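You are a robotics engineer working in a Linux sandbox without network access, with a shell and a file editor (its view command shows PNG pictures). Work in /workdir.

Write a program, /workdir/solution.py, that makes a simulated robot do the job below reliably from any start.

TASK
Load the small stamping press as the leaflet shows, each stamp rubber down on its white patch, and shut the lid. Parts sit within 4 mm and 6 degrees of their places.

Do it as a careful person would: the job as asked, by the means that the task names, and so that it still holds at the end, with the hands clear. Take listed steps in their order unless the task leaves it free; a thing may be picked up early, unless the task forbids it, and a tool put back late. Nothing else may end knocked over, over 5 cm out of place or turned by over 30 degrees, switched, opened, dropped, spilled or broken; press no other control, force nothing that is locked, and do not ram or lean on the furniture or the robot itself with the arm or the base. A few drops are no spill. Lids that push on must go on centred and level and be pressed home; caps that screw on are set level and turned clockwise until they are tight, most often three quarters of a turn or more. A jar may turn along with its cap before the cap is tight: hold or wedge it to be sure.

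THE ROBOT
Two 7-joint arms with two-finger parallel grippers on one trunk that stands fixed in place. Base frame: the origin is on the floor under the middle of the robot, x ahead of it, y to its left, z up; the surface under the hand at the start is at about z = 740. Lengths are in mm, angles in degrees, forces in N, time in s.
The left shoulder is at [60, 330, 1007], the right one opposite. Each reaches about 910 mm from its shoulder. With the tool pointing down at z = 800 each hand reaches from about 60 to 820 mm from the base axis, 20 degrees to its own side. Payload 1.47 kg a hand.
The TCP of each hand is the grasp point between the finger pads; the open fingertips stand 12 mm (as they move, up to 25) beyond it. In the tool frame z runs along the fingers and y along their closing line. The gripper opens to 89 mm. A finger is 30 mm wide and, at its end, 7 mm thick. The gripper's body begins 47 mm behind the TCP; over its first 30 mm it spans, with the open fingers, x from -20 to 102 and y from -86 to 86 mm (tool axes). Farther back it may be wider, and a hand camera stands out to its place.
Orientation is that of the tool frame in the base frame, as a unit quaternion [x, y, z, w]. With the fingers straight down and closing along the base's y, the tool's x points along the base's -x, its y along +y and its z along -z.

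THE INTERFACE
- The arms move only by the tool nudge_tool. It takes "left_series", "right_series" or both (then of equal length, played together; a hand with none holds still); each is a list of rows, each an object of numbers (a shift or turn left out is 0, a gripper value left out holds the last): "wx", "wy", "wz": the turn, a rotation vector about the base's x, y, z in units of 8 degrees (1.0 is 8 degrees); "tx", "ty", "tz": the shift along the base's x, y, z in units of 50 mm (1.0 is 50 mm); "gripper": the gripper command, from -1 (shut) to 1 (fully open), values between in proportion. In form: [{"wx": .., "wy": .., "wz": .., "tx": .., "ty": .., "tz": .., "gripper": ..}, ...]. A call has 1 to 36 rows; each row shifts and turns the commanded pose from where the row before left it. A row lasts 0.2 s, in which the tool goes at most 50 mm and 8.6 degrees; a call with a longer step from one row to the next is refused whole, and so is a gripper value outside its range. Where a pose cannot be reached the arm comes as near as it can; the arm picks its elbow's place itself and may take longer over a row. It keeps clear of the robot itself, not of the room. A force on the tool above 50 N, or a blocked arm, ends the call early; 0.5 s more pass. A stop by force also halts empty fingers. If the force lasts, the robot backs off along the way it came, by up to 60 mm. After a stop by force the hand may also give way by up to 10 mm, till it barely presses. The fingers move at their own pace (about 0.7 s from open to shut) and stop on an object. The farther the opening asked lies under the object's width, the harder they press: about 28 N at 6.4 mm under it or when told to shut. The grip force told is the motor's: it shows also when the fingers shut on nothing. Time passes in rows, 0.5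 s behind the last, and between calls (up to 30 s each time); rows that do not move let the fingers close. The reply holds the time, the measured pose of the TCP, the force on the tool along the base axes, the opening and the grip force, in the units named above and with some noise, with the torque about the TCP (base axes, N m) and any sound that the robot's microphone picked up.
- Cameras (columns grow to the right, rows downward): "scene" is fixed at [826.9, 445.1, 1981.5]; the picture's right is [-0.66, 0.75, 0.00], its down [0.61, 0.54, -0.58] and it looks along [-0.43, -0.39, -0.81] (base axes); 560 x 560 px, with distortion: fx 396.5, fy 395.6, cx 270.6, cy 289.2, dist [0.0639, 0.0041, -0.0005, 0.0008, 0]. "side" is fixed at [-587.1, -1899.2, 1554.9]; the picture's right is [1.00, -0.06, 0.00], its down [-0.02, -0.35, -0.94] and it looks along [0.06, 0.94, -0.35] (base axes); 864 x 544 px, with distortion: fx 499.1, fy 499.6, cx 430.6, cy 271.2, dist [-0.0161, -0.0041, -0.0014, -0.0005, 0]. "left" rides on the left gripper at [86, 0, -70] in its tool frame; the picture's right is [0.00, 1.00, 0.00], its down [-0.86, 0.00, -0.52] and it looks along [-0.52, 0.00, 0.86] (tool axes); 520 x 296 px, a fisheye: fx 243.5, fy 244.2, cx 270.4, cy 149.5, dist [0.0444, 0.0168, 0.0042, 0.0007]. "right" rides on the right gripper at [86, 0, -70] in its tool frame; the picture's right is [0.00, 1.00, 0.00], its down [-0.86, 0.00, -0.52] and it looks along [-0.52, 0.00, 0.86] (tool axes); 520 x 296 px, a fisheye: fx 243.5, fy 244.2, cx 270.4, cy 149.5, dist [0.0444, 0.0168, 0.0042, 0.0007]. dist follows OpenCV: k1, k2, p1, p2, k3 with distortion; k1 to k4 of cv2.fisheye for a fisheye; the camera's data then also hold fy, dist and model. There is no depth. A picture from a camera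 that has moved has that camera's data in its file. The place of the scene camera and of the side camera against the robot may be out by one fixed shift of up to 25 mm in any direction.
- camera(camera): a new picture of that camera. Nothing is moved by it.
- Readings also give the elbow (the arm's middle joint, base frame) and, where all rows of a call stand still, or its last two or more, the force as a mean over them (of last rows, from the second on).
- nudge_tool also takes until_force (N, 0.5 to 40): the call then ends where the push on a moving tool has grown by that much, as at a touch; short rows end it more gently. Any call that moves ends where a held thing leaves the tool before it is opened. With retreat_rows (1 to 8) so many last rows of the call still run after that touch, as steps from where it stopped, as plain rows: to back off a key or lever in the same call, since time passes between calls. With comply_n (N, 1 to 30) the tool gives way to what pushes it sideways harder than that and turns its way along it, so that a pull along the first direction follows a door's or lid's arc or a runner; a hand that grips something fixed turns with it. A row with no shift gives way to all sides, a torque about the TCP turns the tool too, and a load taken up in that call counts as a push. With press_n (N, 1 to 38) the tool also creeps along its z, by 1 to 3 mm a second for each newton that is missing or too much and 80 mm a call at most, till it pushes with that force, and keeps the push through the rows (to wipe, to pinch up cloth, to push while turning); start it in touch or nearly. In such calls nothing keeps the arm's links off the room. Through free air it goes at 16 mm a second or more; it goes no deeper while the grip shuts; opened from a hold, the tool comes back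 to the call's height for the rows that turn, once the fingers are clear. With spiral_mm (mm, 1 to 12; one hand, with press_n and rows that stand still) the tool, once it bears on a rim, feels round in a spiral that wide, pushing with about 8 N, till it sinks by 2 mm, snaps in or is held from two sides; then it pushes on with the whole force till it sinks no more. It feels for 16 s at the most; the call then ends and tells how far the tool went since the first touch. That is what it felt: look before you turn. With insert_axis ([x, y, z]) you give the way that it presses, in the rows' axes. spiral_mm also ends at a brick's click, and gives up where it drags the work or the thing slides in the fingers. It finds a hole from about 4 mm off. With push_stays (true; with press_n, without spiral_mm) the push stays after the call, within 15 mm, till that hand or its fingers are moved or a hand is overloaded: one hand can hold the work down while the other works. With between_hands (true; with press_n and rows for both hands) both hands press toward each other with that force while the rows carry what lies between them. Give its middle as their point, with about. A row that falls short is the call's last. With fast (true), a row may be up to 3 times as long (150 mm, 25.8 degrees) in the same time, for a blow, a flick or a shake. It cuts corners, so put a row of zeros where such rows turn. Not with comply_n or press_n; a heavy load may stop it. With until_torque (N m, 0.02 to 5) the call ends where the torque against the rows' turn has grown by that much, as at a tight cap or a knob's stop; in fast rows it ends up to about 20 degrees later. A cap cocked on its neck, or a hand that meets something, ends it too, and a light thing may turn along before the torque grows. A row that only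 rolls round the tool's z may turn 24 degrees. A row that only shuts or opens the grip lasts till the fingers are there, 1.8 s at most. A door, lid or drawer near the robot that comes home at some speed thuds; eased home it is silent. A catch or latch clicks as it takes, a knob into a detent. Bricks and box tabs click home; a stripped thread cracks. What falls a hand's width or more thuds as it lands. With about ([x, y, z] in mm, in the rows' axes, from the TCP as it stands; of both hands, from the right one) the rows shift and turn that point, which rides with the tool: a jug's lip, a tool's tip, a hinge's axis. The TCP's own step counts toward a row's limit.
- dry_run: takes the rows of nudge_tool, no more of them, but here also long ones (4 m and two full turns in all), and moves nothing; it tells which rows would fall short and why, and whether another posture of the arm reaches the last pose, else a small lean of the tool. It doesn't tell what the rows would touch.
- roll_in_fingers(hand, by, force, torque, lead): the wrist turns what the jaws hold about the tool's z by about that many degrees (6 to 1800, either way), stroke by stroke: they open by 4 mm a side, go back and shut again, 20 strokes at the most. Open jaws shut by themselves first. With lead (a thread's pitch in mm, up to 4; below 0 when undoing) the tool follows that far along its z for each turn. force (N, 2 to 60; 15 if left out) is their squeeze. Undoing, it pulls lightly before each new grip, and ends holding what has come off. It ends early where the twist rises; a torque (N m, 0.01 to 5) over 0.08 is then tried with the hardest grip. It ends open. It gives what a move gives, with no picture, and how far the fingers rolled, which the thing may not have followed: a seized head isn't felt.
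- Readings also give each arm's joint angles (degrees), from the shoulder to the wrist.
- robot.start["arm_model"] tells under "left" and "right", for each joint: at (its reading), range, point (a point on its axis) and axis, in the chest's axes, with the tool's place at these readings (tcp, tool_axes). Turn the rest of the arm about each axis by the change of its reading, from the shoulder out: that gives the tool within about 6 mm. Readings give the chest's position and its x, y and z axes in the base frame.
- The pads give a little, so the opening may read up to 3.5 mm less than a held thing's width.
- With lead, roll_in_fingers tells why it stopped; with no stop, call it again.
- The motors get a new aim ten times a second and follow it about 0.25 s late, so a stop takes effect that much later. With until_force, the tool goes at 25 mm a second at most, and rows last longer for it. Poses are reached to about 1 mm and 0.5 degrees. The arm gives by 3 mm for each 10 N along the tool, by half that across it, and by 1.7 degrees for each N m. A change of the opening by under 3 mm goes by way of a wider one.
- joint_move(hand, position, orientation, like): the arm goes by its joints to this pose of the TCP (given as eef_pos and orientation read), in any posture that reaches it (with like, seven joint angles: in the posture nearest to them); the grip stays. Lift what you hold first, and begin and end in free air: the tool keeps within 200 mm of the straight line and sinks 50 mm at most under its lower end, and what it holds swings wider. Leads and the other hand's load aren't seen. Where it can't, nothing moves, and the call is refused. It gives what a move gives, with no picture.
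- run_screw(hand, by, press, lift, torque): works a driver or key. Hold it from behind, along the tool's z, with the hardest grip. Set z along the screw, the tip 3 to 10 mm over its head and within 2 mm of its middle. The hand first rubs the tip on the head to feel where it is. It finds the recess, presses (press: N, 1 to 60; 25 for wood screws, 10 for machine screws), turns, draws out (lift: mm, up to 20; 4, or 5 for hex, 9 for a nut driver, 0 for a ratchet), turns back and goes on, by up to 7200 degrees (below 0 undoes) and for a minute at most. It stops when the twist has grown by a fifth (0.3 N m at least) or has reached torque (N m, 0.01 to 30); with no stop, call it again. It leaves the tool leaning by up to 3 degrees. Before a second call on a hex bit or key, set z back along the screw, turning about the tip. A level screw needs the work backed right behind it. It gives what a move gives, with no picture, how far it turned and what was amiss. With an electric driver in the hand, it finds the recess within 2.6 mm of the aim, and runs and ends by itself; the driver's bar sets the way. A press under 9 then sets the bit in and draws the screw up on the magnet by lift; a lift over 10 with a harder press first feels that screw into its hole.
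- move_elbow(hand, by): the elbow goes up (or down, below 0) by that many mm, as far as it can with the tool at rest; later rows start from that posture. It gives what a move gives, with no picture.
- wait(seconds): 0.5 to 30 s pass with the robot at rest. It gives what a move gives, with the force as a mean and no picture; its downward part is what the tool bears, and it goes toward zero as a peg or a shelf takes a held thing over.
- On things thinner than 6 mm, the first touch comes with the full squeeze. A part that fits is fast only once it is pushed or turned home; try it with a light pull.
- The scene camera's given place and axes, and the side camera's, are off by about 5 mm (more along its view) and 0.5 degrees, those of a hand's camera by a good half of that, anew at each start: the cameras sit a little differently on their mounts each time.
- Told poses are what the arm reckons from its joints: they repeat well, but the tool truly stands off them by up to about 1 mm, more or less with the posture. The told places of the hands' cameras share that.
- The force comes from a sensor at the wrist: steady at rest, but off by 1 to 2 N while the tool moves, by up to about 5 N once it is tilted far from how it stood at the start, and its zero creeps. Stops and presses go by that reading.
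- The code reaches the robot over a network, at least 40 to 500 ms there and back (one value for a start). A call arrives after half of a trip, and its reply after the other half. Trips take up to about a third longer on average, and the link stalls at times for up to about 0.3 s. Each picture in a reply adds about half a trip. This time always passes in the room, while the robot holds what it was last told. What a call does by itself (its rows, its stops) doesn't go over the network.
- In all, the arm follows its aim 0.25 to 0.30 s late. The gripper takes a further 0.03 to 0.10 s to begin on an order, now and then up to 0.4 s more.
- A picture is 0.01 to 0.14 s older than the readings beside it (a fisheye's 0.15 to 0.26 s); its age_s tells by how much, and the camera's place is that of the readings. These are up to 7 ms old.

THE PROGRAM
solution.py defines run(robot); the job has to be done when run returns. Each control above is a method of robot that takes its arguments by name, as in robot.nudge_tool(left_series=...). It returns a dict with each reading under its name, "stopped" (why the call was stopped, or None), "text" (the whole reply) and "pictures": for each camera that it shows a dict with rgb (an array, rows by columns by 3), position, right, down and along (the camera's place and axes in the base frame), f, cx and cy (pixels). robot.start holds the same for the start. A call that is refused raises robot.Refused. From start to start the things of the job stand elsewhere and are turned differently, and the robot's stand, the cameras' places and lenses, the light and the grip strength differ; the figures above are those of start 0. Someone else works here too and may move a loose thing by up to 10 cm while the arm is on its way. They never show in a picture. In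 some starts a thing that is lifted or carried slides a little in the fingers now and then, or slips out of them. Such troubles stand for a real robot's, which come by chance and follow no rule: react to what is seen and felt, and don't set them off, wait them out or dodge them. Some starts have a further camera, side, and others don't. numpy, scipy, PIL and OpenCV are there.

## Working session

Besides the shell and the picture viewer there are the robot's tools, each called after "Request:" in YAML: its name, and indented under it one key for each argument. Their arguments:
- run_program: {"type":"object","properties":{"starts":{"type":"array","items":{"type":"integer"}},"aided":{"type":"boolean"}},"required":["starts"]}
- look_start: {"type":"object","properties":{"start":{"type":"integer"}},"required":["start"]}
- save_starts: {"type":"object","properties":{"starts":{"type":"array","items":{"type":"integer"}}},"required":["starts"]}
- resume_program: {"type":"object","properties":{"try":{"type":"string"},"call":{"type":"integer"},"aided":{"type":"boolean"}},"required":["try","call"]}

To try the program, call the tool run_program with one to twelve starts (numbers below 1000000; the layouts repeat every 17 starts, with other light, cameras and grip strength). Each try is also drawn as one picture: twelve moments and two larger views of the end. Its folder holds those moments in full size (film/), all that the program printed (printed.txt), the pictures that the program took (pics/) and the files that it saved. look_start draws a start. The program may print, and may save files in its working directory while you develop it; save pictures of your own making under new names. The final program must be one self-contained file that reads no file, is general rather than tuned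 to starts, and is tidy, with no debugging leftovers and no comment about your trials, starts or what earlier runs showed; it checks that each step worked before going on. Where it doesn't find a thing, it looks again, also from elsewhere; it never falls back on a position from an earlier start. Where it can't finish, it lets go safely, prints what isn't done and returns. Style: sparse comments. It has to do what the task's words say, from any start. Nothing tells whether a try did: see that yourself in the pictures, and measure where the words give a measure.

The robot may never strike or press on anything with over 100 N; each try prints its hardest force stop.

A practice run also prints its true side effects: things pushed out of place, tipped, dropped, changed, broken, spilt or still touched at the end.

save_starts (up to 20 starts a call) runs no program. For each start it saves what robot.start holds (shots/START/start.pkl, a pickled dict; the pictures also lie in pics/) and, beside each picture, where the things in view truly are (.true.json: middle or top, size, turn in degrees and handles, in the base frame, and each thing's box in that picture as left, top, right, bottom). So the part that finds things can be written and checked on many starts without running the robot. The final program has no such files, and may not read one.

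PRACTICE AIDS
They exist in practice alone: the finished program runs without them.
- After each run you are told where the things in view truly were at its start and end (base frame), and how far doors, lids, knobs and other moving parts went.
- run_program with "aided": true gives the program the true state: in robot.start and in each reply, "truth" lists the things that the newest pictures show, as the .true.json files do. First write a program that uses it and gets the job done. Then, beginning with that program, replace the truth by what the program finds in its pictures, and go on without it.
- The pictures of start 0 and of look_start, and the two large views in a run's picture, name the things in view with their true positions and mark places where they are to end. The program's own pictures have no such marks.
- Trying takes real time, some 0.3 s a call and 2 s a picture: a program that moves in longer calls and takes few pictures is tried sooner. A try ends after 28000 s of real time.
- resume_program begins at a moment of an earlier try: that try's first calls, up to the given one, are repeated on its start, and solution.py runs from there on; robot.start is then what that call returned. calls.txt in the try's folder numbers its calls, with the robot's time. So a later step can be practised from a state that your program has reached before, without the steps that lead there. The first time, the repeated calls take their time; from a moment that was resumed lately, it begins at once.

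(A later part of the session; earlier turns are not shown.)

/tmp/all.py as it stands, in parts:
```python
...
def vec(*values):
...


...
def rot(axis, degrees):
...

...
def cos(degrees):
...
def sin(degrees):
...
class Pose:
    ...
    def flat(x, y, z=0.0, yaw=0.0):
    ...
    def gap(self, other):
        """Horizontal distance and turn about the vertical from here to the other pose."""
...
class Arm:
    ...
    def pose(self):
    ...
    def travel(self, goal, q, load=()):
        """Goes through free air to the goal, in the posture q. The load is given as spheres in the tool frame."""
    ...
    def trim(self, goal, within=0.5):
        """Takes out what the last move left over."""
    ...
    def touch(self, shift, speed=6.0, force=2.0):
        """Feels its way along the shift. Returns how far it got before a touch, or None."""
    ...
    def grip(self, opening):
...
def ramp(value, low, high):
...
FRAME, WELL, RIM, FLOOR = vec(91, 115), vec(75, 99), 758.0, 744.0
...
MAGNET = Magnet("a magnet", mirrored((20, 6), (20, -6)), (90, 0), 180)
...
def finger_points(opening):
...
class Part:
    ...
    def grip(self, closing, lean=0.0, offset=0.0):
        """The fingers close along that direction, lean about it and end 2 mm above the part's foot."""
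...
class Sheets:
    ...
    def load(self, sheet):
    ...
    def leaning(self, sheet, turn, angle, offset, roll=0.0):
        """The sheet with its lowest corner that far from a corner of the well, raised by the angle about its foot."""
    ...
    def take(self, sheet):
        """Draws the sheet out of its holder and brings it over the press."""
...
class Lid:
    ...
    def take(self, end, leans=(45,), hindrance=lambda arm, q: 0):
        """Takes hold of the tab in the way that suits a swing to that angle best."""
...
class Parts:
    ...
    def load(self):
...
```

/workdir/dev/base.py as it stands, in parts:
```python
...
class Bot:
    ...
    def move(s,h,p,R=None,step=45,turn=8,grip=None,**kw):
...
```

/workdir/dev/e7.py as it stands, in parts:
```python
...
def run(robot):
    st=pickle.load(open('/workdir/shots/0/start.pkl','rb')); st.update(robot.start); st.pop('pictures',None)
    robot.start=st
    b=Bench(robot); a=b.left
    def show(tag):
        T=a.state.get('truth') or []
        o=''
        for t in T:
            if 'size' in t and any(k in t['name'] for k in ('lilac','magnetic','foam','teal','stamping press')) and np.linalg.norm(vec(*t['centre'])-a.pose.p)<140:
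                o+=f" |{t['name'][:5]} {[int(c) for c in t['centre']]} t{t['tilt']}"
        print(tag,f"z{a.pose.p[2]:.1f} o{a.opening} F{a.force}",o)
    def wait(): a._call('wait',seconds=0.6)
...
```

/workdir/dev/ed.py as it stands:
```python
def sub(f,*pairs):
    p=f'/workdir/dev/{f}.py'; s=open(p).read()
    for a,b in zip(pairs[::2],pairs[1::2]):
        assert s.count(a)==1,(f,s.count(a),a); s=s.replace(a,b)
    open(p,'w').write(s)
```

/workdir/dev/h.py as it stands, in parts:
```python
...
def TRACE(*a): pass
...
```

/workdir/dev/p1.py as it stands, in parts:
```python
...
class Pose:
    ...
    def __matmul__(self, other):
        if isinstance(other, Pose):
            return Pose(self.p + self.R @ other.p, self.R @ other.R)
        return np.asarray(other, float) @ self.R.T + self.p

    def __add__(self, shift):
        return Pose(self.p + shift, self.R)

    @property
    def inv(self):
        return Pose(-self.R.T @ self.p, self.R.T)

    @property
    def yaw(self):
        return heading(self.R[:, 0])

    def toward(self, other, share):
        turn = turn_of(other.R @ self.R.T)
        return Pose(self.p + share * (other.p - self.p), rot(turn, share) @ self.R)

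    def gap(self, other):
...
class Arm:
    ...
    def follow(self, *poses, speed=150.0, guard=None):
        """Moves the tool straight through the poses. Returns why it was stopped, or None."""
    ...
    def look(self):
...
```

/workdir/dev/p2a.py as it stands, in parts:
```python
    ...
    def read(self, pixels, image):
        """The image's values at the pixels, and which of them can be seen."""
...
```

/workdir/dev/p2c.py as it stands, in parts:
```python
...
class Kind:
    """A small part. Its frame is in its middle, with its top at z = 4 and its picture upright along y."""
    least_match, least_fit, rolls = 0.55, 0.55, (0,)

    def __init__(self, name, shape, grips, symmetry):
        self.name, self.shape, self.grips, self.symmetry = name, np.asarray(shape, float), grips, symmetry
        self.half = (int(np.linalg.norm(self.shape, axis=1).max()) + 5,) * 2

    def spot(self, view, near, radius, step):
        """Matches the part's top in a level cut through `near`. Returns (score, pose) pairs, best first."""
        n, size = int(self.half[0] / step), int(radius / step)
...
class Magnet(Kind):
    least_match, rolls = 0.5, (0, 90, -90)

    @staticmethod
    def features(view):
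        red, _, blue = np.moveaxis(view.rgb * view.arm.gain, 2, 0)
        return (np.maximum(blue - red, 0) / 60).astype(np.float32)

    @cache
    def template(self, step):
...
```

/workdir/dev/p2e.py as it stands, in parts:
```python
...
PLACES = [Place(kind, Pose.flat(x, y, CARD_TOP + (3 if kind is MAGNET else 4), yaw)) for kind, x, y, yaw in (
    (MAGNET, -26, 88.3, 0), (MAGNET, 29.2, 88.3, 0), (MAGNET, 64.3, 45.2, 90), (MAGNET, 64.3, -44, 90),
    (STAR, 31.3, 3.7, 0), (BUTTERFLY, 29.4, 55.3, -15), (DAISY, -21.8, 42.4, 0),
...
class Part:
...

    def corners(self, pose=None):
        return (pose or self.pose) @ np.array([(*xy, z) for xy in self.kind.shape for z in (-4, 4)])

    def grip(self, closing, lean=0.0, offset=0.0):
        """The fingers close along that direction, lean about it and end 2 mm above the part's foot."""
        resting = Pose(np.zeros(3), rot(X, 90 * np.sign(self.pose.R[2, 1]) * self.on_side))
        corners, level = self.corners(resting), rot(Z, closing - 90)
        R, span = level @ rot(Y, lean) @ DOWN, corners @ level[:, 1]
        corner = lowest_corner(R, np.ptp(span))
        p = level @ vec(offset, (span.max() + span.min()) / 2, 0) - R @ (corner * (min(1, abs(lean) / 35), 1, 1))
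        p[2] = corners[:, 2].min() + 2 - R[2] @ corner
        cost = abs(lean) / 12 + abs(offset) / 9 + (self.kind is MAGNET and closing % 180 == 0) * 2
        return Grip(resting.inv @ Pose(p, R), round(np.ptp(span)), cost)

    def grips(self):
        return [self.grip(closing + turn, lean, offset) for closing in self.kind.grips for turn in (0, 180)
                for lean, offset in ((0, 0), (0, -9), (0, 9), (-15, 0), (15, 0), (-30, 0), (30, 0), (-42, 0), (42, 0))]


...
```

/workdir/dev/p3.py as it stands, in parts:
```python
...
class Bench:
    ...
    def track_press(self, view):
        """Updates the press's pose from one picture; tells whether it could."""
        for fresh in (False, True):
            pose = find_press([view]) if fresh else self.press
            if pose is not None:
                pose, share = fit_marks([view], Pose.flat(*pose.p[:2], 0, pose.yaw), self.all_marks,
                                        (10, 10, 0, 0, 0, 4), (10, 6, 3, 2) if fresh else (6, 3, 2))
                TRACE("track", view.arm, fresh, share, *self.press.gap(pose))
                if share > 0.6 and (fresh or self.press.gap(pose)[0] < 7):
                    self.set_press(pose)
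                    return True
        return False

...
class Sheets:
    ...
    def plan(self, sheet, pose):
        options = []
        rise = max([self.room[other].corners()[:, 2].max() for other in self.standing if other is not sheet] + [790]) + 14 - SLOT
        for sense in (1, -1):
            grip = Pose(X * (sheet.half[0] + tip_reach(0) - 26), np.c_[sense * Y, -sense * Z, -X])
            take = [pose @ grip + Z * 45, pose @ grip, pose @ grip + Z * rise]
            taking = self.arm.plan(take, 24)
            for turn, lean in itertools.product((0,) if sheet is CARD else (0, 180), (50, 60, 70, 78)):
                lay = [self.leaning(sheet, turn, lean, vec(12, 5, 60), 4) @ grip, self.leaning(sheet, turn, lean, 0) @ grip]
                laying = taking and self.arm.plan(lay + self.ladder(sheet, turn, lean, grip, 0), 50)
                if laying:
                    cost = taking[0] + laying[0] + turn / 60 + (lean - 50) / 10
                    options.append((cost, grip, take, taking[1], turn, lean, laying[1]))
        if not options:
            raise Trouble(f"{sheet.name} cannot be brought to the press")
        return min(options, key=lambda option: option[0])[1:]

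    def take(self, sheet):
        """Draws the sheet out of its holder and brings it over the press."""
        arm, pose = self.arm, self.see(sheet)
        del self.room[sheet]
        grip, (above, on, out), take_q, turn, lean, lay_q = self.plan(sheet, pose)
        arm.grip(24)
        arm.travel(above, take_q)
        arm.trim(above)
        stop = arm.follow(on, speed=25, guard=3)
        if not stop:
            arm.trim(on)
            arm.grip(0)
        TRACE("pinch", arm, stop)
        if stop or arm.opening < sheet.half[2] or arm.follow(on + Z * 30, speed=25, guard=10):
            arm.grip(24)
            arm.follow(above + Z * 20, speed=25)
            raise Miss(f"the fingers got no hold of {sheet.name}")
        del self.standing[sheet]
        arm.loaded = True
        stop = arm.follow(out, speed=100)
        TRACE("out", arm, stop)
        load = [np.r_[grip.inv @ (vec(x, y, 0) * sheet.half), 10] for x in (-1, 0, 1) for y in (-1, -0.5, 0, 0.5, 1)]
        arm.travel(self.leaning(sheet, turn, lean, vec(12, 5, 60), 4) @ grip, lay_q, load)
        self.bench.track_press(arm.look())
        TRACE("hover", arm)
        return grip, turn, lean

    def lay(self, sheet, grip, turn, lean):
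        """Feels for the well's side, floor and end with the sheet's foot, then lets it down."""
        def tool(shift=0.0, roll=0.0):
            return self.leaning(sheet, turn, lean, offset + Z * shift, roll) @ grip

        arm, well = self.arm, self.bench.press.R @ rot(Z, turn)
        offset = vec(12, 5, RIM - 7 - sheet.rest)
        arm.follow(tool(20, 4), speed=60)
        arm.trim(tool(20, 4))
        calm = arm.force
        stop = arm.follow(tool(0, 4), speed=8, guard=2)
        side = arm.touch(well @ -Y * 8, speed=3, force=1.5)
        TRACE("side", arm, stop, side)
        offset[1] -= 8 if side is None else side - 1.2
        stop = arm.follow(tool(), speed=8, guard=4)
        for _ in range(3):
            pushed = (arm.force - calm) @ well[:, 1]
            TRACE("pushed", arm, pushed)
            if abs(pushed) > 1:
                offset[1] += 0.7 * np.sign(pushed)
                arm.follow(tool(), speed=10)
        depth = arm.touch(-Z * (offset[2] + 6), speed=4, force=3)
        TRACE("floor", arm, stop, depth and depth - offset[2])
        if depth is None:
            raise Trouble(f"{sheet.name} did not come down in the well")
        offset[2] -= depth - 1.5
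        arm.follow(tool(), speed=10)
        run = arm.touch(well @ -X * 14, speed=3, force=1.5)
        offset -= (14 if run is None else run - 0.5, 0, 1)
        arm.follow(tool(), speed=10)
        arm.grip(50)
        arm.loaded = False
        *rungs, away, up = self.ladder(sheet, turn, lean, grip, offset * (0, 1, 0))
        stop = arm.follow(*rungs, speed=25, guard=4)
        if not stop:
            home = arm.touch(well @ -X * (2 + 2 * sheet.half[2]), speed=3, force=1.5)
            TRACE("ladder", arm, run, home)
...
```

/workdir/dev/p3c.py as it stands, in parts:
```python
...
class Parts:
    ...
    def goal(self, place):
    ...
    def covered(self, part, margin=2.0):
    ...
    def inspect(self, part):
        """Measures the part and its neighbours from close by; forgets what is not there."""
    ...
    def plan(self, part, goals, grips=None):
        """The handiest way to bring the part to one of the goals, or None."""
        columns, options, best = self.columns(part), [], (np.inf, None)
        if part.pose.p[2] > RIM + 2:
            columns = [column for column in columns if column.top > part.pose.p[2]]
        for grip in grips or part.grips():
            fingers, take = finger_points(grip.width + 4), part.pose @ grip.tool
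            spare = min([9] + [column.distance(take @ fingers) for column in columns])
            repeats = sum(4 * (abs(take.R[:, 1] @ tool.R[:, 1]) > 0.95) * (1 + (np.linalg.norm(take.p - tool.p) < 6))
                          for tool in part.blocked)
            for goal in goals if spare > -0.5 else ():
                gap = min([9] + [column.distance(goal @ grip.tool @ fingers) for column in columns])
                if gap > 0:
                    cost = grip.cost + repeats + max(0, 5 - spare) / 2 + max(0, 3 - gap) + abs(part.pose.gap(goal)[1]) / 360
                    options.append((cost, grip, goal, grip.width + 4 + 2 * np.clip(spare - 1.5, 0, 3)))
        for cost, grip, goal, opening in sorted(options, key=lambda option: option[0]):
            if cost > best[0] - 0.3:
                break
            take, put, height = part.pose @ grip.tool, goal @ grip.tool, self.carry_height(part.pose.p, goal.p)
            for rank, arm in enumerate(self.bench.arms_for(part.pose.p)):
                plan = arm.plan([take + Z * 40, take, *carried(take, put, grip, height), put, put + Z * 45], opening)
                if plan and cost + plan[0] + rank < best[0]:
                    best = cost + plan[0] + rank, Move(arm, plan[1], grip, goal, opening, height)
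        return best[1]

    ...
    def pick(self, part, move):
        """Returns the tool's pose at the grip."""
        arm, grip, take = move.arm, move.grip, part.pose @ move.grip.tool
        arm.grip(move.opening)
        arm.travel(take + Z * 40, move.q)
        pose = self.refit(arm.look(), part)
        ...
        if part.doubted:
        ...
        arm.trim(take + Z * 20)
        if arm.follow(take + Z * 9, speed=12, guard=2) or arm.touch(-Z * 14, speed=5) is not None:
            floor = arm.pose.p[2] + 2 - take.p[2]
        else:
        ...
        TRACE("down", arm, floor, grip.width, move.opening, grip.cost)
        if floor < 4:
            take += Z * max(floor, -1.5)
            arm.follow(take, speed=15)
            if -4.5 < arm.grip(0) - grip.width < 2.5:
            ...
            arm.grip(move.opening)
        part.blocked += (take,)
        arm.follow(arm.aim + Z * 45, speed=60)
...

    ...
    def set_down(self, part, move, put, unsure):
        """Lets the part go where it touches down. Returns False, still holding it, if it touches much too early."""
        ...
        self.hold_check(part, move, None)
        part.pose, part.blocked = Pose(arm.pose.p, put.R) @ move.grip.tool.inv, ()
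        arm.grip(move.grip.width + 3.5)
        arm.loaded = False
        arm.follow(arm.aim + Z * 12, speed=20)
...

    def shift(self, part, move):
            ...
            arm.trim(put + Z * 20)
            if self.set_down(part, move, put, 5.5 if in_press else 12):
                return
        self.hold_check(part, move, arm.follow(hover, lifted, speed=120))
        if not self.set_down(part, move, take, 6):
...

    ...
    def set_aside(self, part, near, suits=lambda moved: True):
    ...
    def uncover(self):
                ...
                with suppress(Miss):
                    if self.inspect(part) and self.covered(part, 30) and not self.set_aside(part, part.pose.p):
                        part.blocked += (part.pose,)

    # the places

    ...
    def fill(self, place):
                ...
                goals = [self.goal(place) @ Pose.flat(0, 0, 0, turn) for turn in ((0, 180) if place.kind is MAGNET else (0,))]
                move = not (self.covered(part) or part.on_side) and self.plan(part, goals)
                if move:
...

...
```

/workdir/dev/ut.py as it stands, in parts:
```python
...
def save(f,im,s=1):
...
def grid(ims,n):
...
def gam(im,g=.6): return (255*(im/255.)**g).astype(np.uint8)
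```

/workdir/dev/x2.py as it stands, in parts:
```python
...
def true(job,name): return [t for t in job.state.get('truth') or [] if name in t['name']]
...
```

Request:
resume_program:
  try: "014_start17"
  call: 761
  aided: true

```text
start 17: the program ran to its end; ended at 1104 s after 22 calls; force stops 0; side effects: wp magnet3 is still touched; picture: runs/017_start17/film.png
truly, at the start (base frame, mm): small stamping press middle [484.0, 15.0, 749.0], turned 122.0 degrees; daisy rubber stamp middle [695.0, 362.0, 752.0], turned 90.0 degrees; butterfly rubber stamp middle [695.0, 298.0, 752.0], turned 90.0 degrees; star rubber stamp middle [697.0, 234.0, 752.0], turned 90.0 degrees; leaf rubber stamp middle [628.0, 370.0, 752.0], turned 90.0 degrees; heart rubber stamp middle [628.0, 322.0, 752.0], turned 90.0 degrees; greeting rubber stamp middle [628.0, 248.0, 752.0], turned 90.0 degrees; teal magnet middle [599.0, 461.0, 744.0], turned -16.0 degrees; teal magnet middle [710.0, 146.0, 744.0], turned -157.0 degrees; teal magnet middle [531.0, 409.0, 751.0], turned 55.0 degrees; teal magnet middle [775.0, 287.0, 744.0], turned -21.0 degrees; lilac card panel middle [618.0, -277.0, 803.0], turned -98.0 degrees; magnetic grid sheet middle [613.0, -316.0, 820.0], turned -98.0 degrees; thick foam pad middle [608.0, -356.0, 820.0], turned 82.0 degrees; small press lid middle [384.0, 176.0, 760.0], turned to 178.0 degrees (shut 0.0, open 178.0); sheet holder middle [613.0, -316.0, 756.0], turned -98.0 degrees
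truly, at the end (base frame, mm): small stamping press middle [484.0, 15.0, 749.0], turned 122.0 degrees; daisy rubber stamp middle [485.0, -34.0, 754.0], turned -59.0 degrees; butterfly rubber stamp middle [446.0, 1.0, 754.0], turned -73.0 degrees; star rubber stamp middle [489.0, 30.0, 754.0], turned -58.0 degrees; leaf rubber stamp middle [540.0, -15.0, 754.0], turned -38.0 degrees; heart rubber stamp middle [522.0, 14.0, 754.0], turned -58.0 degrees; greeting rubber stamp middle [557.0, 38.0, 754.0], turned -58.0 degrees; teal magnet middle [437.0, 38.0, 753.0], turned 32.0 degrees; teal magnet middle [447.0, -60.0, 753.0], turned -58.0 degrees; teal magnet middle [518.0, 85.0, 754.0], turned 32.0 degrees; teal magnet middle [414.0, -16.0, 760.0], turned -58.0 degrees; lilac card panel middle [509.0, 5.0, 750.0], turned 122.0 degrees; magnetic grid sheet middle [485.0, 12.0, 749.0], turned 122.0 degrees; small press lid middle [384.0, 176.0, 760.0], turned to 178.0 degrees (shut 0.0, open 178.0); sheet holder middle [613.0, -316.0, 756.0], turned -98.0 degrees; stamp board middle [610.0, 300.0, 744.0], turned -90.0 degrees
truly, parts that move: small press lid turns from 0 (shut) to 178 (open) degrees: 178 at the start, 178 to 178 on the way, 178 at the end
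start z776.3 o21.6 F[ 0.8  0.4 -0.6]  |small [484, 15, 749] t0 |teal  [437, 38, 753] t0 |teal  [447, -60, 753] t0 |teal  [414, -16, 753] t0 |lilac [509, 5, 750] t0 |magne [485, 12, 749] t0
up2 z778.4 o21.6 F[ 1.1  0.6 -1.4]  |small [484, 15, 749] t0 |teal  [437, 38, 753] t0 |teal  [447, -60, 753] t0 |teal  [414, -16, 753] t0 |lilac [509, 5, 750] t0 |magne [485, 12, 749] t0
shut z778.3 o11.9 F[ 1.5  0.5 -1.3]  |small [484, 15, 749] t0 |teal  [437, 38, 753] t0 |teal  [447, -60, 753] t0 |teal  [414, -16, 753] t0 |lilac [509, 5, 750] t0 |magne [485, 12, 749] t0
up z779.2 o11.9 F[ 0.8  0.4 -1.4]  |small [484, 15, 749] t0 |teal  [437, 38, 753] t0 |teal  [447, -60, 753] t0 |teal  [414, -16, 754] t0 |lilac [509, 5, 750] t0 |magne [485, 12, 749] t0
up z780.4 o11.9 F[ 0.8  0.4 -1.3]  |small [484, 15, 749] t0 |teal  [437, 38, 753] t0 |teal  [447, -60, 753] t0 |teal  [414, -16, 755] t0 |lilac [509, 5, 750] t0 |magne [485, 12, 749] t0
up z781.1 o11.9 F[ 0.9  0.5 -1.3]  |small [484, 15, 749] t0 |teal  [437, 38, 753] t0 |teal  [447, -60, 753] t0 |teal  [414, -16, 756] t0 |lilac [509, 5, 750] t0 |magne [485, 12, 749] t0
up z783.0 o11.9 F[ 1.1  0.3 -1.6]  |small [484, 15, 749] t0 |teal  [437, 38, 753] t0 |teal  [447, -60, 753] t0 |teal  [414, -16, 758] t0 |lilac [509, 5, 750] t0 |magne [485, 12, 749] t0
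up z783.9 o11.9 F[ 0.9  0.4 -1.5]  |small [484, 15, 749] t0 |teal  [437, 38, 753] t0 |teal  [447, -60, 753] t0 |teal  [414, -16, 759] t0 |lilac [509, 5, 750] t0 |magne [485, 12, 749] t0
up z785.1 o11.9 F[ 1.   0.3 -1.2]  |small [484, 15, 749] t0 |teal  [437, 38, 753] t0 |teal  [447, -60, 753] t0 |teal  [414, -16, 760] t0 |lilac [509, 5, 750] t0 |magne [485, 12, 749] t0
```

```bash
cd /workdir && python3 - <<'E'
s=open('dev/e7.py').read()
s=s[:s.index("    show('start')")]+'''    show('start'); print(a.state.get('stopped'))
    r=a.follow(a.aim+Z*8,speed=20,guard=15); show('lift'); print(r); print(a.state['text'][:600]); a.look()
'''
open('dev/e7.py','w').write(s)
E
cat dev/p1.py dev/p2a.py dev/p2.py dev/p2c.py dev/p2d.py dev/p2e.py dev/p3.py dev/e7.py > solution.py
```

```text
(no output)
```

Request:
resume_program:
  try: "014_start17"
  call: 763
  aided: true

```text
start 17: the program ran to its end; ended at 1089 s after 3 calls; force stops 0; side effects: wp magnet3 is still touched; picture: runs/018_start17/film.png
truly, at the start (base frame, mm): small stamping press middle [484.0, 15.0, 749.0], turned 122.0 degrees; daisy rubber stamp middle [695.0, 362.0, 752.0], turned 90.0 degrees; butterfly rubber stamp middle [695.0, 298.0, 752.0], turned 90.0 degrees; star rubber stamp middle [697.0, 234.0, 752.0], turned 90.0 degrees; leaf rubber stamp middle [628.0, 370.0, 752.0], turned 90.0 degrees; heart rubber stamp middle [628.0, 322.0, 752.0], turned 90.0 degrees; greeting rubber stamp middle [628.0, 248.0, 752.0], turned 90.0 degrees; teal magnet middle [599.0, 461.0, 744.0], turned -16.0 degrees; teal magnet middle [710.0, 146.0, 744.0], turned -157.0 degrees; teal magnet middle [531.0, 409.0, 751.0], turned 55.0 degrees; teal magnet middle [775.0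, 287.0, 744.0], turned -21.0 degrees; lilac card panel middle [618.0, -277.0, 803.0], turned -98.0 degrees; magnetic grid sheet middle [613.0, -316.0, 820.0], turned -98.0 degrees; thick foam pad middle [608.0, -356.0, 820.0], turned 82.0 degrees; small press lid middle [384.0, 176.0, 760.0], turned to 178.0 degrees (shut 0.0, open 178.0); sheet holder middle [613.0, -316.0, 756.0], turned -98.0 degrees
truly, at the end (base frame, mm): small stamping press middle [484.0, 15.0, 749.0], turned 122.0 degrees; daisy rubber stamp middle [484.0, -34.0, 754.0], turned -59.0 degrees; butterfly rubber stamp middle [446.0, 1.0, 754.0], turned -73.0 degrees; star rubber stamp middle [489.0, 30.0, 754.0], turned -58.0 degrees; leaf rubber stamp middle [540.0, -15.0, 754.0], turned -38.0 degrees; heart rubber stamp middle [522.0, 14.0, 754.0], turned -58.0 degrees; greeting rubber stamp middle [556.0, 38.0, 754.0], turned -59.0 degrees; teal magnet middle [437.0, 38.0, 753.0], turned 32.0 degrees; teal magnet middle [447.0, -60.0, 753.0], turned -58.0 degrees; teal magnet middle [517.0, 85.0, 754.0], turned 32.0 degrees; teal magnet middle [412.0, -17.0, 761.0], turned -58.0 degrees; lilac card panel middle [509.0, 5.0, 750.0], turned 122.0 degrees; magnetic grid sheet middle [485.0, 12.0, 749.0], turned 122.0 degrees; small press lid middle [384.0, 176.0, 760.0], turned to 178.0 degrees (shut 0.0, open 178.0); sheet holder middle [613.0, -316.0, 756.0], turned -98.0 degrees; stamp board middle [610.0, 300.0, 744.0], turned -90.0 degrees
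truly, parts that move: small press lid turns from 0 (shut) to 178 (open) degrees: 178 at the start, 178 to 178 on the way, 178 at the end
start z778.4 o11.9 F[ 2.   0.3 -1.5]  |small [484, 15, 749] t0 |teal  [437, 38, 753] t0 |teal  [447, -60, 753] t0 |teal  [413, -17, 753] t0 |lilac [509, 5, 750] t0 |magne [485, 12, 749] t0
None
lift z786.9 o11.9 F[ 0.9  0.2 -1.1]  |small [484, 15, 749] t0 |teal  [437, 38, 753] t0 |teal  [447, -60, 753] t0 |teal  [412, -17, 762] t0 |lilac [509, 5, 750] t0 |magne [485, 12, 749] t0
None
t: 1087.2
left_eef_pos: [408.5, -9.2, 786.9]
left_orientation: [0.875, -0.483, 0.0, 0.001]
left_ft_force: [0.9, 0.2, -1.1]
left_torque: [-0.03, 0.15, -0.01]
left_opening: 11.9
left_gripper_force: 27.4
left_joint angles: [41.4, 19.4, 2.8, 124.7, -1.5, 35.9, -12.6]
left_elbow: [168.9, 231.1, 1266.0]
right_eef_pos: [260.4, -390.3, 1080.1]
right_orientation: [1.0, 0.001, 0.0, -0.001]
right_ft_force: [-0.5, 0.2, 0.0]
right_torque: [-0.02, -0.06, -0.01]
right_opening: 0.0
right_gripper_force: 21.7
right_joint angles: [-15.7, -53.1, -0.6, 138.9, -0.4, 94.2, -16.2]
right_elbow: [-135.1, -275.9, 1225.0
```

```bash
cd /workdir && ls runs/017_start17/pics | tail -12; python3 - <<'E'
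import cv2,glob,sys
sys.path.insert(0,'dev')
from ut import *
fs=sorted(glob.glob('runs/017_start17/pics/*left.png'))[-5:]
ims=[cv2.resize(gam(cv2.imread(f)[60:296,130:410,::-1],.7),None,fx=2,fy=2,interpolation=cv2.INTER_CUBIC) for f in fs[:4]]
save('v/a.png',grid(ims,2))
E
```

```text
821_left.json
821_left.png
824_left.json
824_left.png
826_left.json
826_left.png
832_left.json
832_left.png
839_left.json
839_left.png
```

View /workdir/v/a.png

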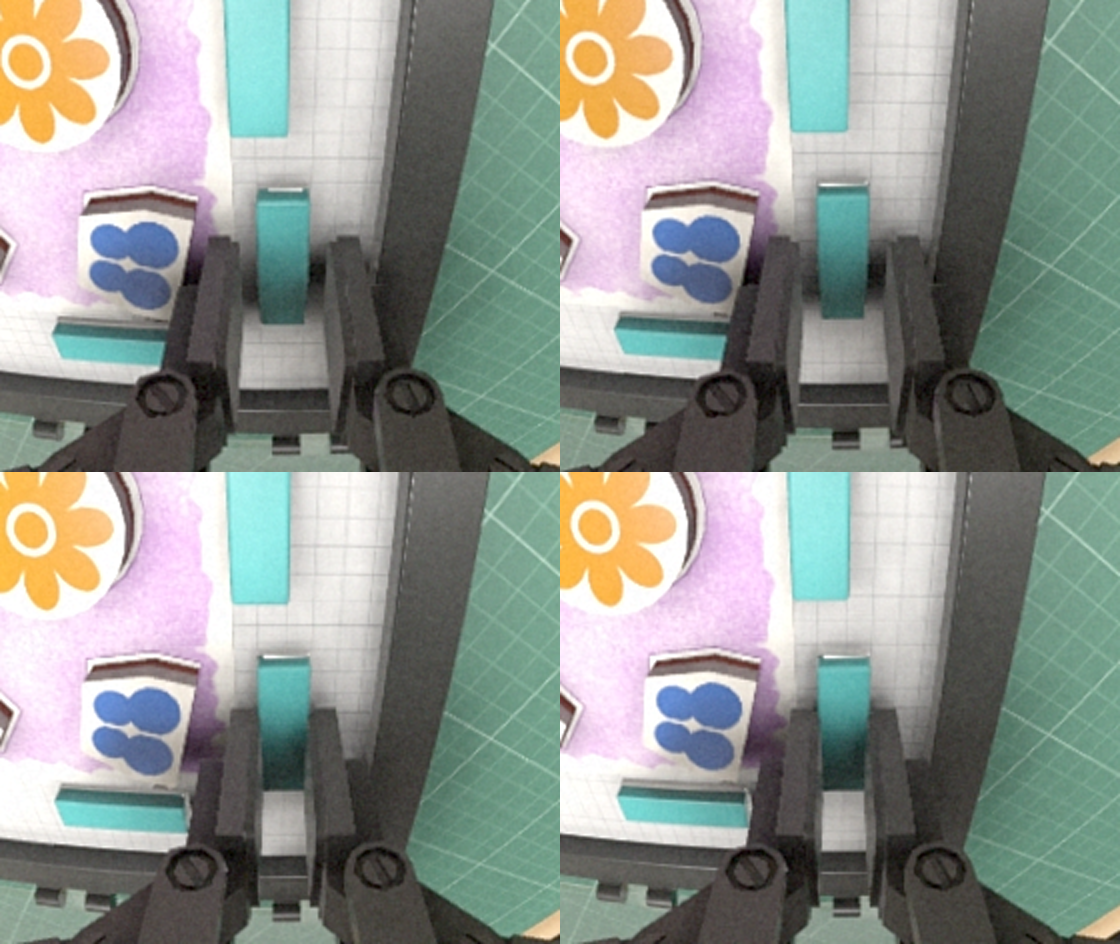

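```bash
cd /workdir && python3 - <<'E'
import json,glob
for f in sorted(glob.glob('shots/0/pics/*.true.json'))[:3]:
    d=json.load(open(f)); d=d if isinstance(d,list) else d.get('things',d)
    print(f,len(d)); 
    for t in d:
        if 'size' not in t or 'press' in t['name']: print('  ',json.dumps(t)[:260])
E
ls runs/00[2-9]_start0/pics | head -60 | tr '\n' ' '
```

```text
shots/0/pics/000_left.true.json 16
   {"name": "small stamping press", "centre": [484.0, 15.0, 749.0], "size": [189.0, 230.0, 18.0], "yaw": 122.0, "tilt": 0, "foot_top_z": [740.0, 758.0], "box": [60, 12, 218, 188]}
   {"name": "small press lid", "centre": [384.0, 176.0, 760.0], "handles": [[333.0, 259.0, 763.0]], "moves": "turns", "axis": [-0.85, -0.53, 0.0], "pivot": [435.0, 94.0, 759.0], "now": 178.0, "shut_open": [0.0, 178.0], "box": [113, -66, 317, 140]}
shots/0/pics/000_right.true.json 16
   {"name": "small stamping press", "centre": [484.0, 15.0, 749.0], "size": [189.0, 230.0, 18.0], "yaw": 122.0, "tilt": 0, "foot_top_z": [740.0, 758.0], "box": [252, -3, 419, 180]}
   {"name": "small press lid", "centre": [384.0, 176.0, 760.0], "handles": [[333.0, 259.0, 763.0]], "moves": "turns", "axis": [-0.85, -0.53, 0.0], "pivot": [435.0, 94.0, 759.0], "now": 178.0, "shut_open": [0.0, 178.0], "box": [359, -75, 514, 135]}
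shots/0/pics/000_scene.true.json 16
   {"name": "small stamping press", "centre": [484.0, 15.0, 749.0], "size": [189.0, 230.0, 18.0], "yaw": 122.0, "tilt": 0, "foot_top_z": [740.0, 758.0], "box": [206, 335, 275, 409]}
   {"name": "small press lid", "centre": [384.0, 176.0, 760.0], "handles": [[333.0, 259.0, 763.0]], "moves": "turns", "axis": [-0.85, -0.53, 0.0], "pivot": [435.0, 94.0, 759.0], "now": 178.0, "shut_open": [0.0, 178.0], "box": [263, 343, 331, 417]}
runs/002_start0/pics: 000_left.json 000_left.png 000_right.json 000_right.png 000_scene.json 000_scene.png 000_side.json 000_side.png 003_right.json 003_right.png 006_right.json 006_right.png 008_right.json 008_right.png 010_right.json 010_right.png 012_right.json 012_right.png 015_right.json 015_right.png 017_right.json 017_right.png 019_right.json 019_right.png 022_right.json 022_right.png 024_right.json 024_right.png  runs/003_start0/pics: 000_left.json 000_left.png 000_right.json 000_right.png 000_scene.json 000_scene.png 000_side.json 000_side.png 003_right.json 003_right.png  runs/004_start0/pics: 000_left.json 000_left.png 000_right.json 000_right.png 000_scene.json 000_scene.png 000_side.json 000_side.png 003_right.json 003_right.png 006_right.json 006_right.png 008_right.json 008_right.png 010_right.json 010_right.png 012_right.json 
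```

```bash
cd /workdir && python3 - <<'E'
import cv2,glob,sys
sys.path.insert(0,'dev')
from ut import *
fs=sorted(glob.glob('runs/002_start0/pics/0[0-9][0-9]_right.png'))[1:10]
ims=[]
for f in fs:
    im=gam(cv2.imread(f)[...,::-1],.8); im=np.ascontiguousarray(im); cv2.putText(im,f[-13:],(4,14),0,.5,(255,255,0),1); ims.append(im)
save('v/a.png',grid(ims,3))
E
```

```text
(no output)
```

View /workdir/v/a.png

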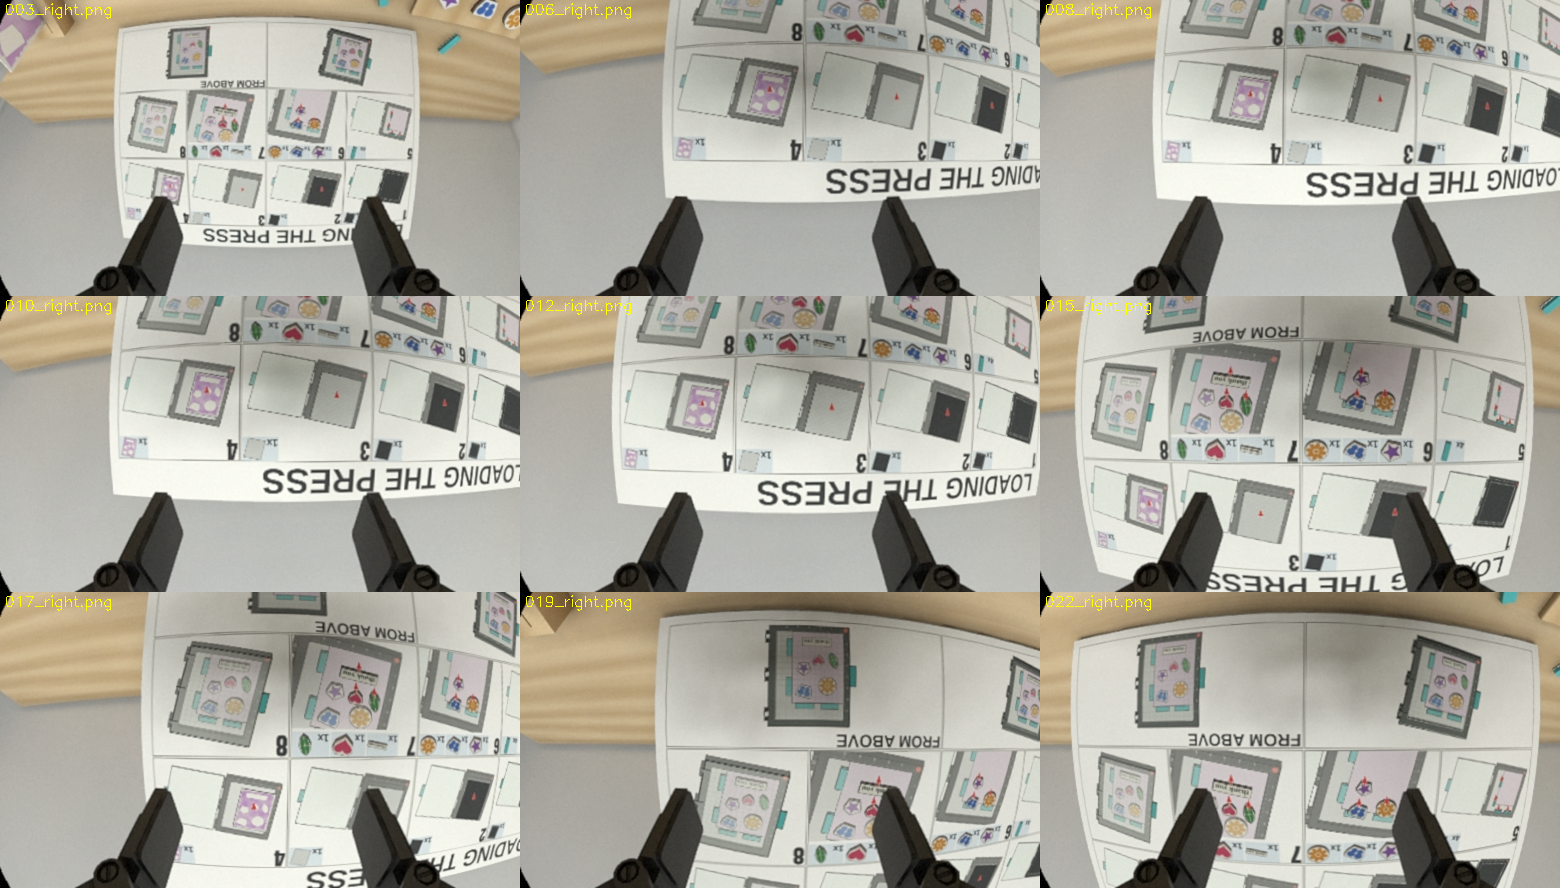

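View /workdir/v/above.png

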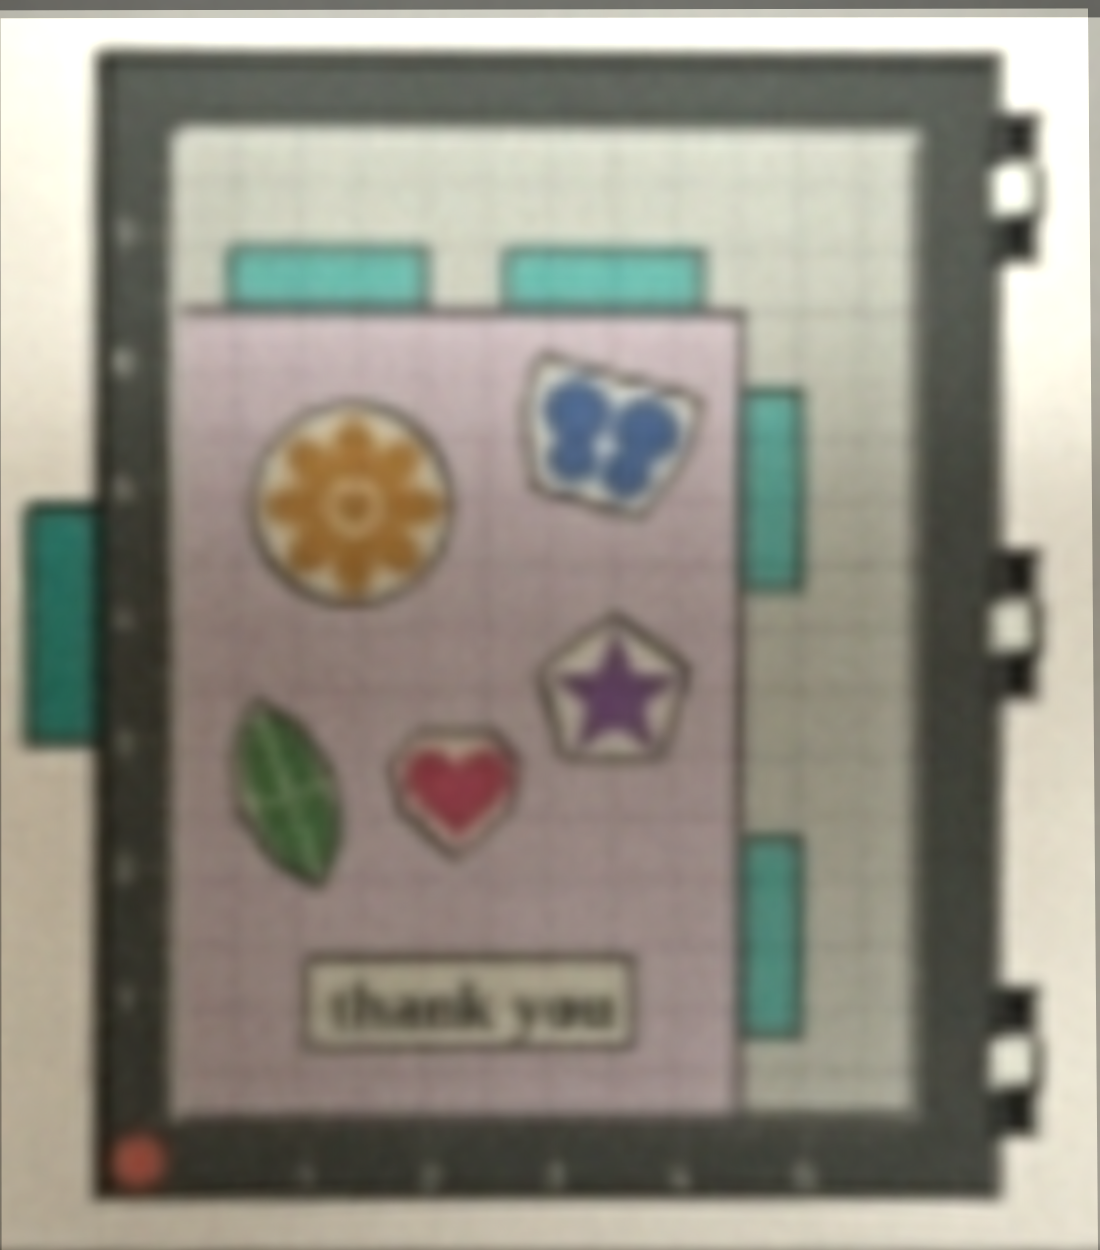

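```bash
cd /workdir && cat dev/e2.py dev/e1.py | head -60; ls runs/003_start0/pics runs/004_start0/pics | grep png | tr '\n' ' '; python3 -c "
import cv2; print(cv2.imread('v/above.png').shape)"
```

```text
def run(robot):
    b=Bot(robot); h='right'
    T={t['name']:t for t in robot.start['truth']}
    P=rot(Z,T['small stamping press']['yaw']); c=np.array(T['small stamping press']['centre'])-P[:,0]*4; c[2]=743
    jmove(b,'left',*aim(np.array([640,260,900.]),c+[0,0,30])); print(brief(b,'left'))
    for name in ['thick foam pad']:
        t=T[name]; n=-rot(Z,T['lilac card panel']['yaw'])@X; top=np.array(t['centre']); top[2]=t['foot_top_z'][1]
        L=t['size'][0]; g=18
        R=frame(n,-Z); p=top+Z*(25-g)
        r=b.move(h,p+Z*60,R,grip=-0.5); print(brief(b,h,r)); b.look(h)
        r=b.move(h,p,R,step=10,until_force=5); print(brief(b,h,r))
        r=grip(b,h,0); print(brief(b,h,r)); b.look(h)
        r=b.move(h,p+Z*40,R,step=5); print(brief(b,h,r))
        r=b.move(h,p+Z*200,R); print(brief(b,h,r)); b.look(h)
        a=np.radians(50); d=P[:,0]
        z=d*np.cos(a)-Z*np.sin(a); y=d*np.sin(a)+Z*np.cos(a)
        R2=frame(y,z); foot=c+d*66; p2=foot-z*(L-g+25)
        p0,R0=b.pose(h)
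        rows=b.rows(p0,R0,p2+Z*100,R2,1000,170)+b.rows(p2+Z*100,R2,p2,R2,1000,170)
        r=robot.dry_run(right_series=rows); print(r)
        r=b.move(h,p2+Z*100,R2); print(brief(b,h,r)); b.look(h); b.look('left')
        r=b.move(h,p2+Z*25,R2); print(brief(b,h,r)); b.look(h); b.look('left'); print(truth(b,name))
        r=b.move(h,p2-Z*6,R2,step=1,until_force=1.5); print(brief(b,h,r)); b.look(h); b.look('left'); print(truth(b,name))
        p3=b.pose(h)[0]+Z*1
        r=b.move(h,p3+d*12,R2,step=1,until_force=1.5); print(brief(b,h,r)); b.look(h); b.look('left'); print(truth(b,name))
        r=grip(b,h,20); print(brief(b,h,r)); b.look(h); b.look('left'); print(truth(b,name))
        foot=c+d*75
        for al in (40,30,20,12,6):
            e=foot+L*(-d*np.cos(np.radians(al))+Z*np.sin(np.radians(al)))
            p=e+y*10-z*(25.5-12)
            r=b.move(h,p,R2,step=5,until_force=3); print(al,brief(b,h,r)); b.look('left'); print(truth(b,name))
        r=b.move(h,p-d*30+Z*20,R2,step=5,until_force=3); print(al,brief(b,h,r)); b.look('left'); print(truth(b,name))
def grip(b,h,mm):
    return b.play(h,[{'gripper':float(np.clip(mm/44.5-1,-1,1))}])
def run(robot):
    b=Bot(robot)
    R=rot(Z,-90)@rot(Y,-59)@DOWN
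    b.move('left',[400,300,1050])
    b.move('right',[450,-120,1000])
    b.move('left',tool_for_camera([450,150,1060],R),R)
    print(b.r['text'])
    for yaw in (0,-90):
        b.move('right',[450,-120,1000],rot(Z,yaw)@DOWN)
        for g in (89,30,0):
            grip(b,'right',g); b.look('left'); print(b.pose('right'),b.r['right_opening'])
    b.move('right',[400,-300,900],DOWN)
    for g in (89,70,55,40,25,12,0):
        grip(b,'right',g)
        b.move('right',[400,-300,772],DOWN)
        b.look('right')
        r=b.move('right',[400,-300,740],DOWN,step=1,until_force=2)
        b.take(robot.wait(seconds=.5))
        print(g,b.r['right_opening'],b.r['right_eef_pos'],b.r['right_ft_force'],r['stopped'])
        b.move('right',[400,-300,775],DOWN)
    print(r['text'])
000_left.png 000_right.png 000_scene.png 000_side.png 003_right.png 000_left.png 000_right.png 000_scene.png 000_side.png 003_right.png 006_right.png 008_right.png 010_right.png 012_right.png 015_right.png 017_right.png 020_right.png 022_right.png 025_right.png 027_right.png 030_right.png 034_left.png 037_left.png 039_left.png 042_left.png 044_left.png 047_left.png 049_left.png 053_left.png 055_left.png 058_left.png 060_left.png 065_right.png 067_right.png 070_right.png 072_right.png 074_right.png 078_right.png 080_right.png (1250, 1100, 3)
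```

```bash
cd /workdir && python3 - <<'E'
exec(open('dev/ed.py').read())
sub('p2c','least_match, least_fit, rolls = 0.55, 0.55, (0,)','least_match, least_fit, rolls, tip_gap = 0.55, 0.55, (0,), 2.0',
 'least_match, rolls = 0.5, (0, 90, -90)','least_match, rolls, tip_gap = 0.5, (0, 90, -90), 3.0')
sub('p2e','(MAGNET, -26, 88.3, 0), (MAGNET, 29.2, 88.3, 0), (MAGNET, 64.3, 45.2, 90), (MAGNET, 64.3, -44, 90),',
 '(MAGNET, -26, 88.5, 0), (MAGNET, 29, 88.5, 0), (MAGNET, 64.5, 45, 90), (MAGNET, 64.5, -45, 90),',
 '''    def corners(self, pose=None):''','''    @property
    def tilted(self):
        return np.abs(self.pose.R[2]).max() < cos(3)

    def corners(self, pose=None):''',
 'lean about it and end 2 mm above the part\'s foot','lean about it and end a little above the part\'s foot',
 'corners[:, 2].min() + 2 - R[2] @ corner','corners[:, 2].min() + self.kind.tip_gap - R[2] @ corner',
 '''        return [self.grip(closing + turn, lean, offset) for closing in self.kind.grips for turn in (0, 180)
                for lean, offset in ((0, 0), (0, -9), (0, 9), (-15, 0), (15, 0), (-30, 0), (30, 0), (-42, 0), (42, 0))]
''','''        def ways(closing):
            length = np.ptp(self.corners(Pose.flat(0, 0, 0, -closing))[:, 1])
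            edgy = [(0, length / 2 + 8), (0, length / 4 + 9), (30, length / 2 - 5), (30, 5 - length / 2)] if self.blocked else []
            return [(0, 0)] + [(s * lean, s * offset) for lean, offset in [(0, 9), (15, 0), (30, 0), (42, 0)] + edgy for s in (-1, 1)]

        return [self.grip(closing + turn, *way) for closing in self.kind.grips for turn in (0, 180) for way in ways(closing)]

    def risk(self, fingers):
        """How likely fingers at those points are stopped by an unseen straight step that stopped the earlier ones."""
        def stopped(points):
            low = points[points[:, 2] < self.corners()[:, 2].min() + 9]
            beyond = (low @ sides).max(0, initial=-np.inf) - (self.corners() @ sides).max(0)
            return ramp(beyond - np.arange(0, 18, 1.5)[:, None], -1.5, 1)

        if not self.blocked:
            return 0.0
        sides = np.array([rot(Z, turn) @ X for turn in range(0, 360, 10)]).T
        weight = np.prod([stopped(points) + 0.003 for points in self.blocked], 0)
        return (weight * stopped(fingers)).sum() / weight.sum()
''')
sub('p3c','''            fingers, take = finger_points(grip.width + 4), part.pose @ grip.tool
''','''            fingers, take = finger_points(grip.width + 5), part.pose @ grip.tool
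''','''            repeats = sum(4 * (abs(take.R[:, 1] @ tool.R[:, 1]) > 0.95) * (1 + (np.linalg.norm(take.p - tool.p) < 6))
                          for tool in part.blocked)
''','''            risk = 15 * part.risk(take @ fingers)
''','grip.cost + repeats + max','grip.cost + risk + max',
'options.append((cost, grip, goal, grip.width + 4 + 2 * np.clip(spare - 1.5, 0, 3)))',
'options.append((cost, grip, goal, grip.width + 5 + np.clip(2 * spare - 3, 0, 0 if part.blocked else 4)))',
'''arm.touch(-Z * 14, speed=5) is not None:
            floor = arm.pose.p[2] + 2 - take.p[2]''','''arm.touch(-Z * 18, speed=5) is not None:
            floor = arm.pose.p[2] + part.kind.tip_gap - take.p[2]''',
'''        if floor < 4:
            take += Z * max(floor, -1.5)
''','''        if floor < 4.5:
            take += Z * min(max(floor, -1.5), floor / 2 + 1)
''',
'part.blocked += (take,)','part.blocked += (take @ finger_points(move.opening),)',
'''        part.pose, part.blocked = Pose(arm.pose.p, put.R) @ move.grip.tool.inv, ()
        arm.grip(move.grip.width + 3.5)
''','''        part.pose, part.blocked = Pose(arm.pose.p, put.R) @ move.grip.tool.inv, ()
        arm.grip(arm.opening + 5)
''',
'''            if self.set_down(part, move, put, 5.5 if in_press else 12):
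                return
''','''            if self.set_down(part, move, put, 6 if in_press else 14):
                part.pose.p[2] = move.goal.p[2] if in_press else part.pose.p[2]
                return
''',
'''                    if self.inspect(part) and self.covered(part, 30) and not self.set_aside(part, part.pose.p):
                        part.blocked += (part.pose,)
''','''                    if self.inspect(part) and self.covered(part, 30) and not self.set_aside(part, part.pose.p):
                        self.known.remove(part)
                        self.mistaken.append((part.kind, part.pose.p))
''',
'move = not (self.covered(part) or part.on_side) and self.plan(part, goals)',
'move = not (self.covered(part) or part.on_side or part.tilted or part.blocked) and self.plan(part, goals)',
)
sub('p3','''        offset = vec(12, 5, RIM - 7 - sheet.rest)
        arm.follow(tool(20, 4), speed=60)
        arm.trim(tool(20, 4))
        calm = arm.force
        stop = arm.follow(tool(0, 4), speed=8, guard=2)
''','''        offset = vec(20, 5, RIM - 7 - sheet.rest)
        arm.follow(tool(28, 4), speed=60)
        arm.trim(tool(28, 4))
        calm = arm.force
        stop = arm.follow(tool(0, 4), speed=8, guard=2)
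        if stop:
            grip += X * (arm.pose.p[2] - tool(-offset[2], 4).p[2]) / sin(lean)
            TRACE("slid", arm, grip.p)
            arm.follow(tool(0, 4), speed=10)
''','depth = arm.touch(-Z * (offset[2] + 6), speed=4, force=3)','depth = arm.touch(-Z * (offset[2] + 10), speed=4, force=3)',
'''        run = arm.touch(well @ -X * 14, speed=3, force=1.5)
        offset -= (14 if run is None else run - 0.5, 0, 1)''','''        run = arm.touch(well @ -X * 23, speed=3, force=1.5)
        offset -= (23 if run is None else run - 0.5, 0, 1)''',
'lay = [self.leaning(sheet, turn, lean, vec(12, 5, 60), 4) @ grip,','lay = [self.leaning(sheet, turn, lean, vec(20, 5, 60), 4) @ grip,',
'arm.travel(self.leaning(sheet, turn, lean, vec(12, 5, 60), 4) @ grip, lay_q, load)','arm.travel(self.leaning(sheet, turn, lean, vec(20, 5, 60), 4) @ grip, lay_q, load)',
'if share > 0.6 and (fresh or self.press.gap(pose)[0] < 7):','if share > (0.7 if fresh else 0.45 + 0.05 * self.press.gap(pose)[0]):',
)
E
grep -n "def relay" -A10 dev/p3c.py; grep -n "def set_aside" -A12 dev/p3c.py
```

```text
339:    def relay(self, part, goals):
340-        """Puts the part where it can be gripped anew, perhaps by the other hand."""
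341-        def suits(pose):
342-            known, self.known = self.known, [other for other in self.known if other is not part]
343-            move, self.known = self.plan(Part(part.kind, pose), goals), known
344-            return move is not None
345-
346-        return self.set_aside(part, vec(460, (part.pose.p[1] + goals[0].p[1]) / 2, 0), suits)
347-
348-    def load(self):
349-        for _ in range(3):
264:    def set_aside(self, part, near, suits=lambda moved: True):
265-        for spot in self.clearings(near):
266-            lying = rot(Z, part.pose.yaw) @ rot(X, 90 * np.sign(part.pose.R[2, 1]) * part.on_side)
267-            goals = [Pose(spot + Z * (6 if part.on_side else 4), rot(Z, turn) @ lying) for turn in (0, 90, -90)]
268-            move = self.plan(part, goals)
269-            if move and suits(move.goal):
270-                self.shift(part, move)
271-                return True
272-        return False
273-
274-    def topple(self, part):
275-        """Tips a magnet that lies on its side so far that it falls flat when let go."""
276-        side = np.sign(part.pose.R[2, 1])
```

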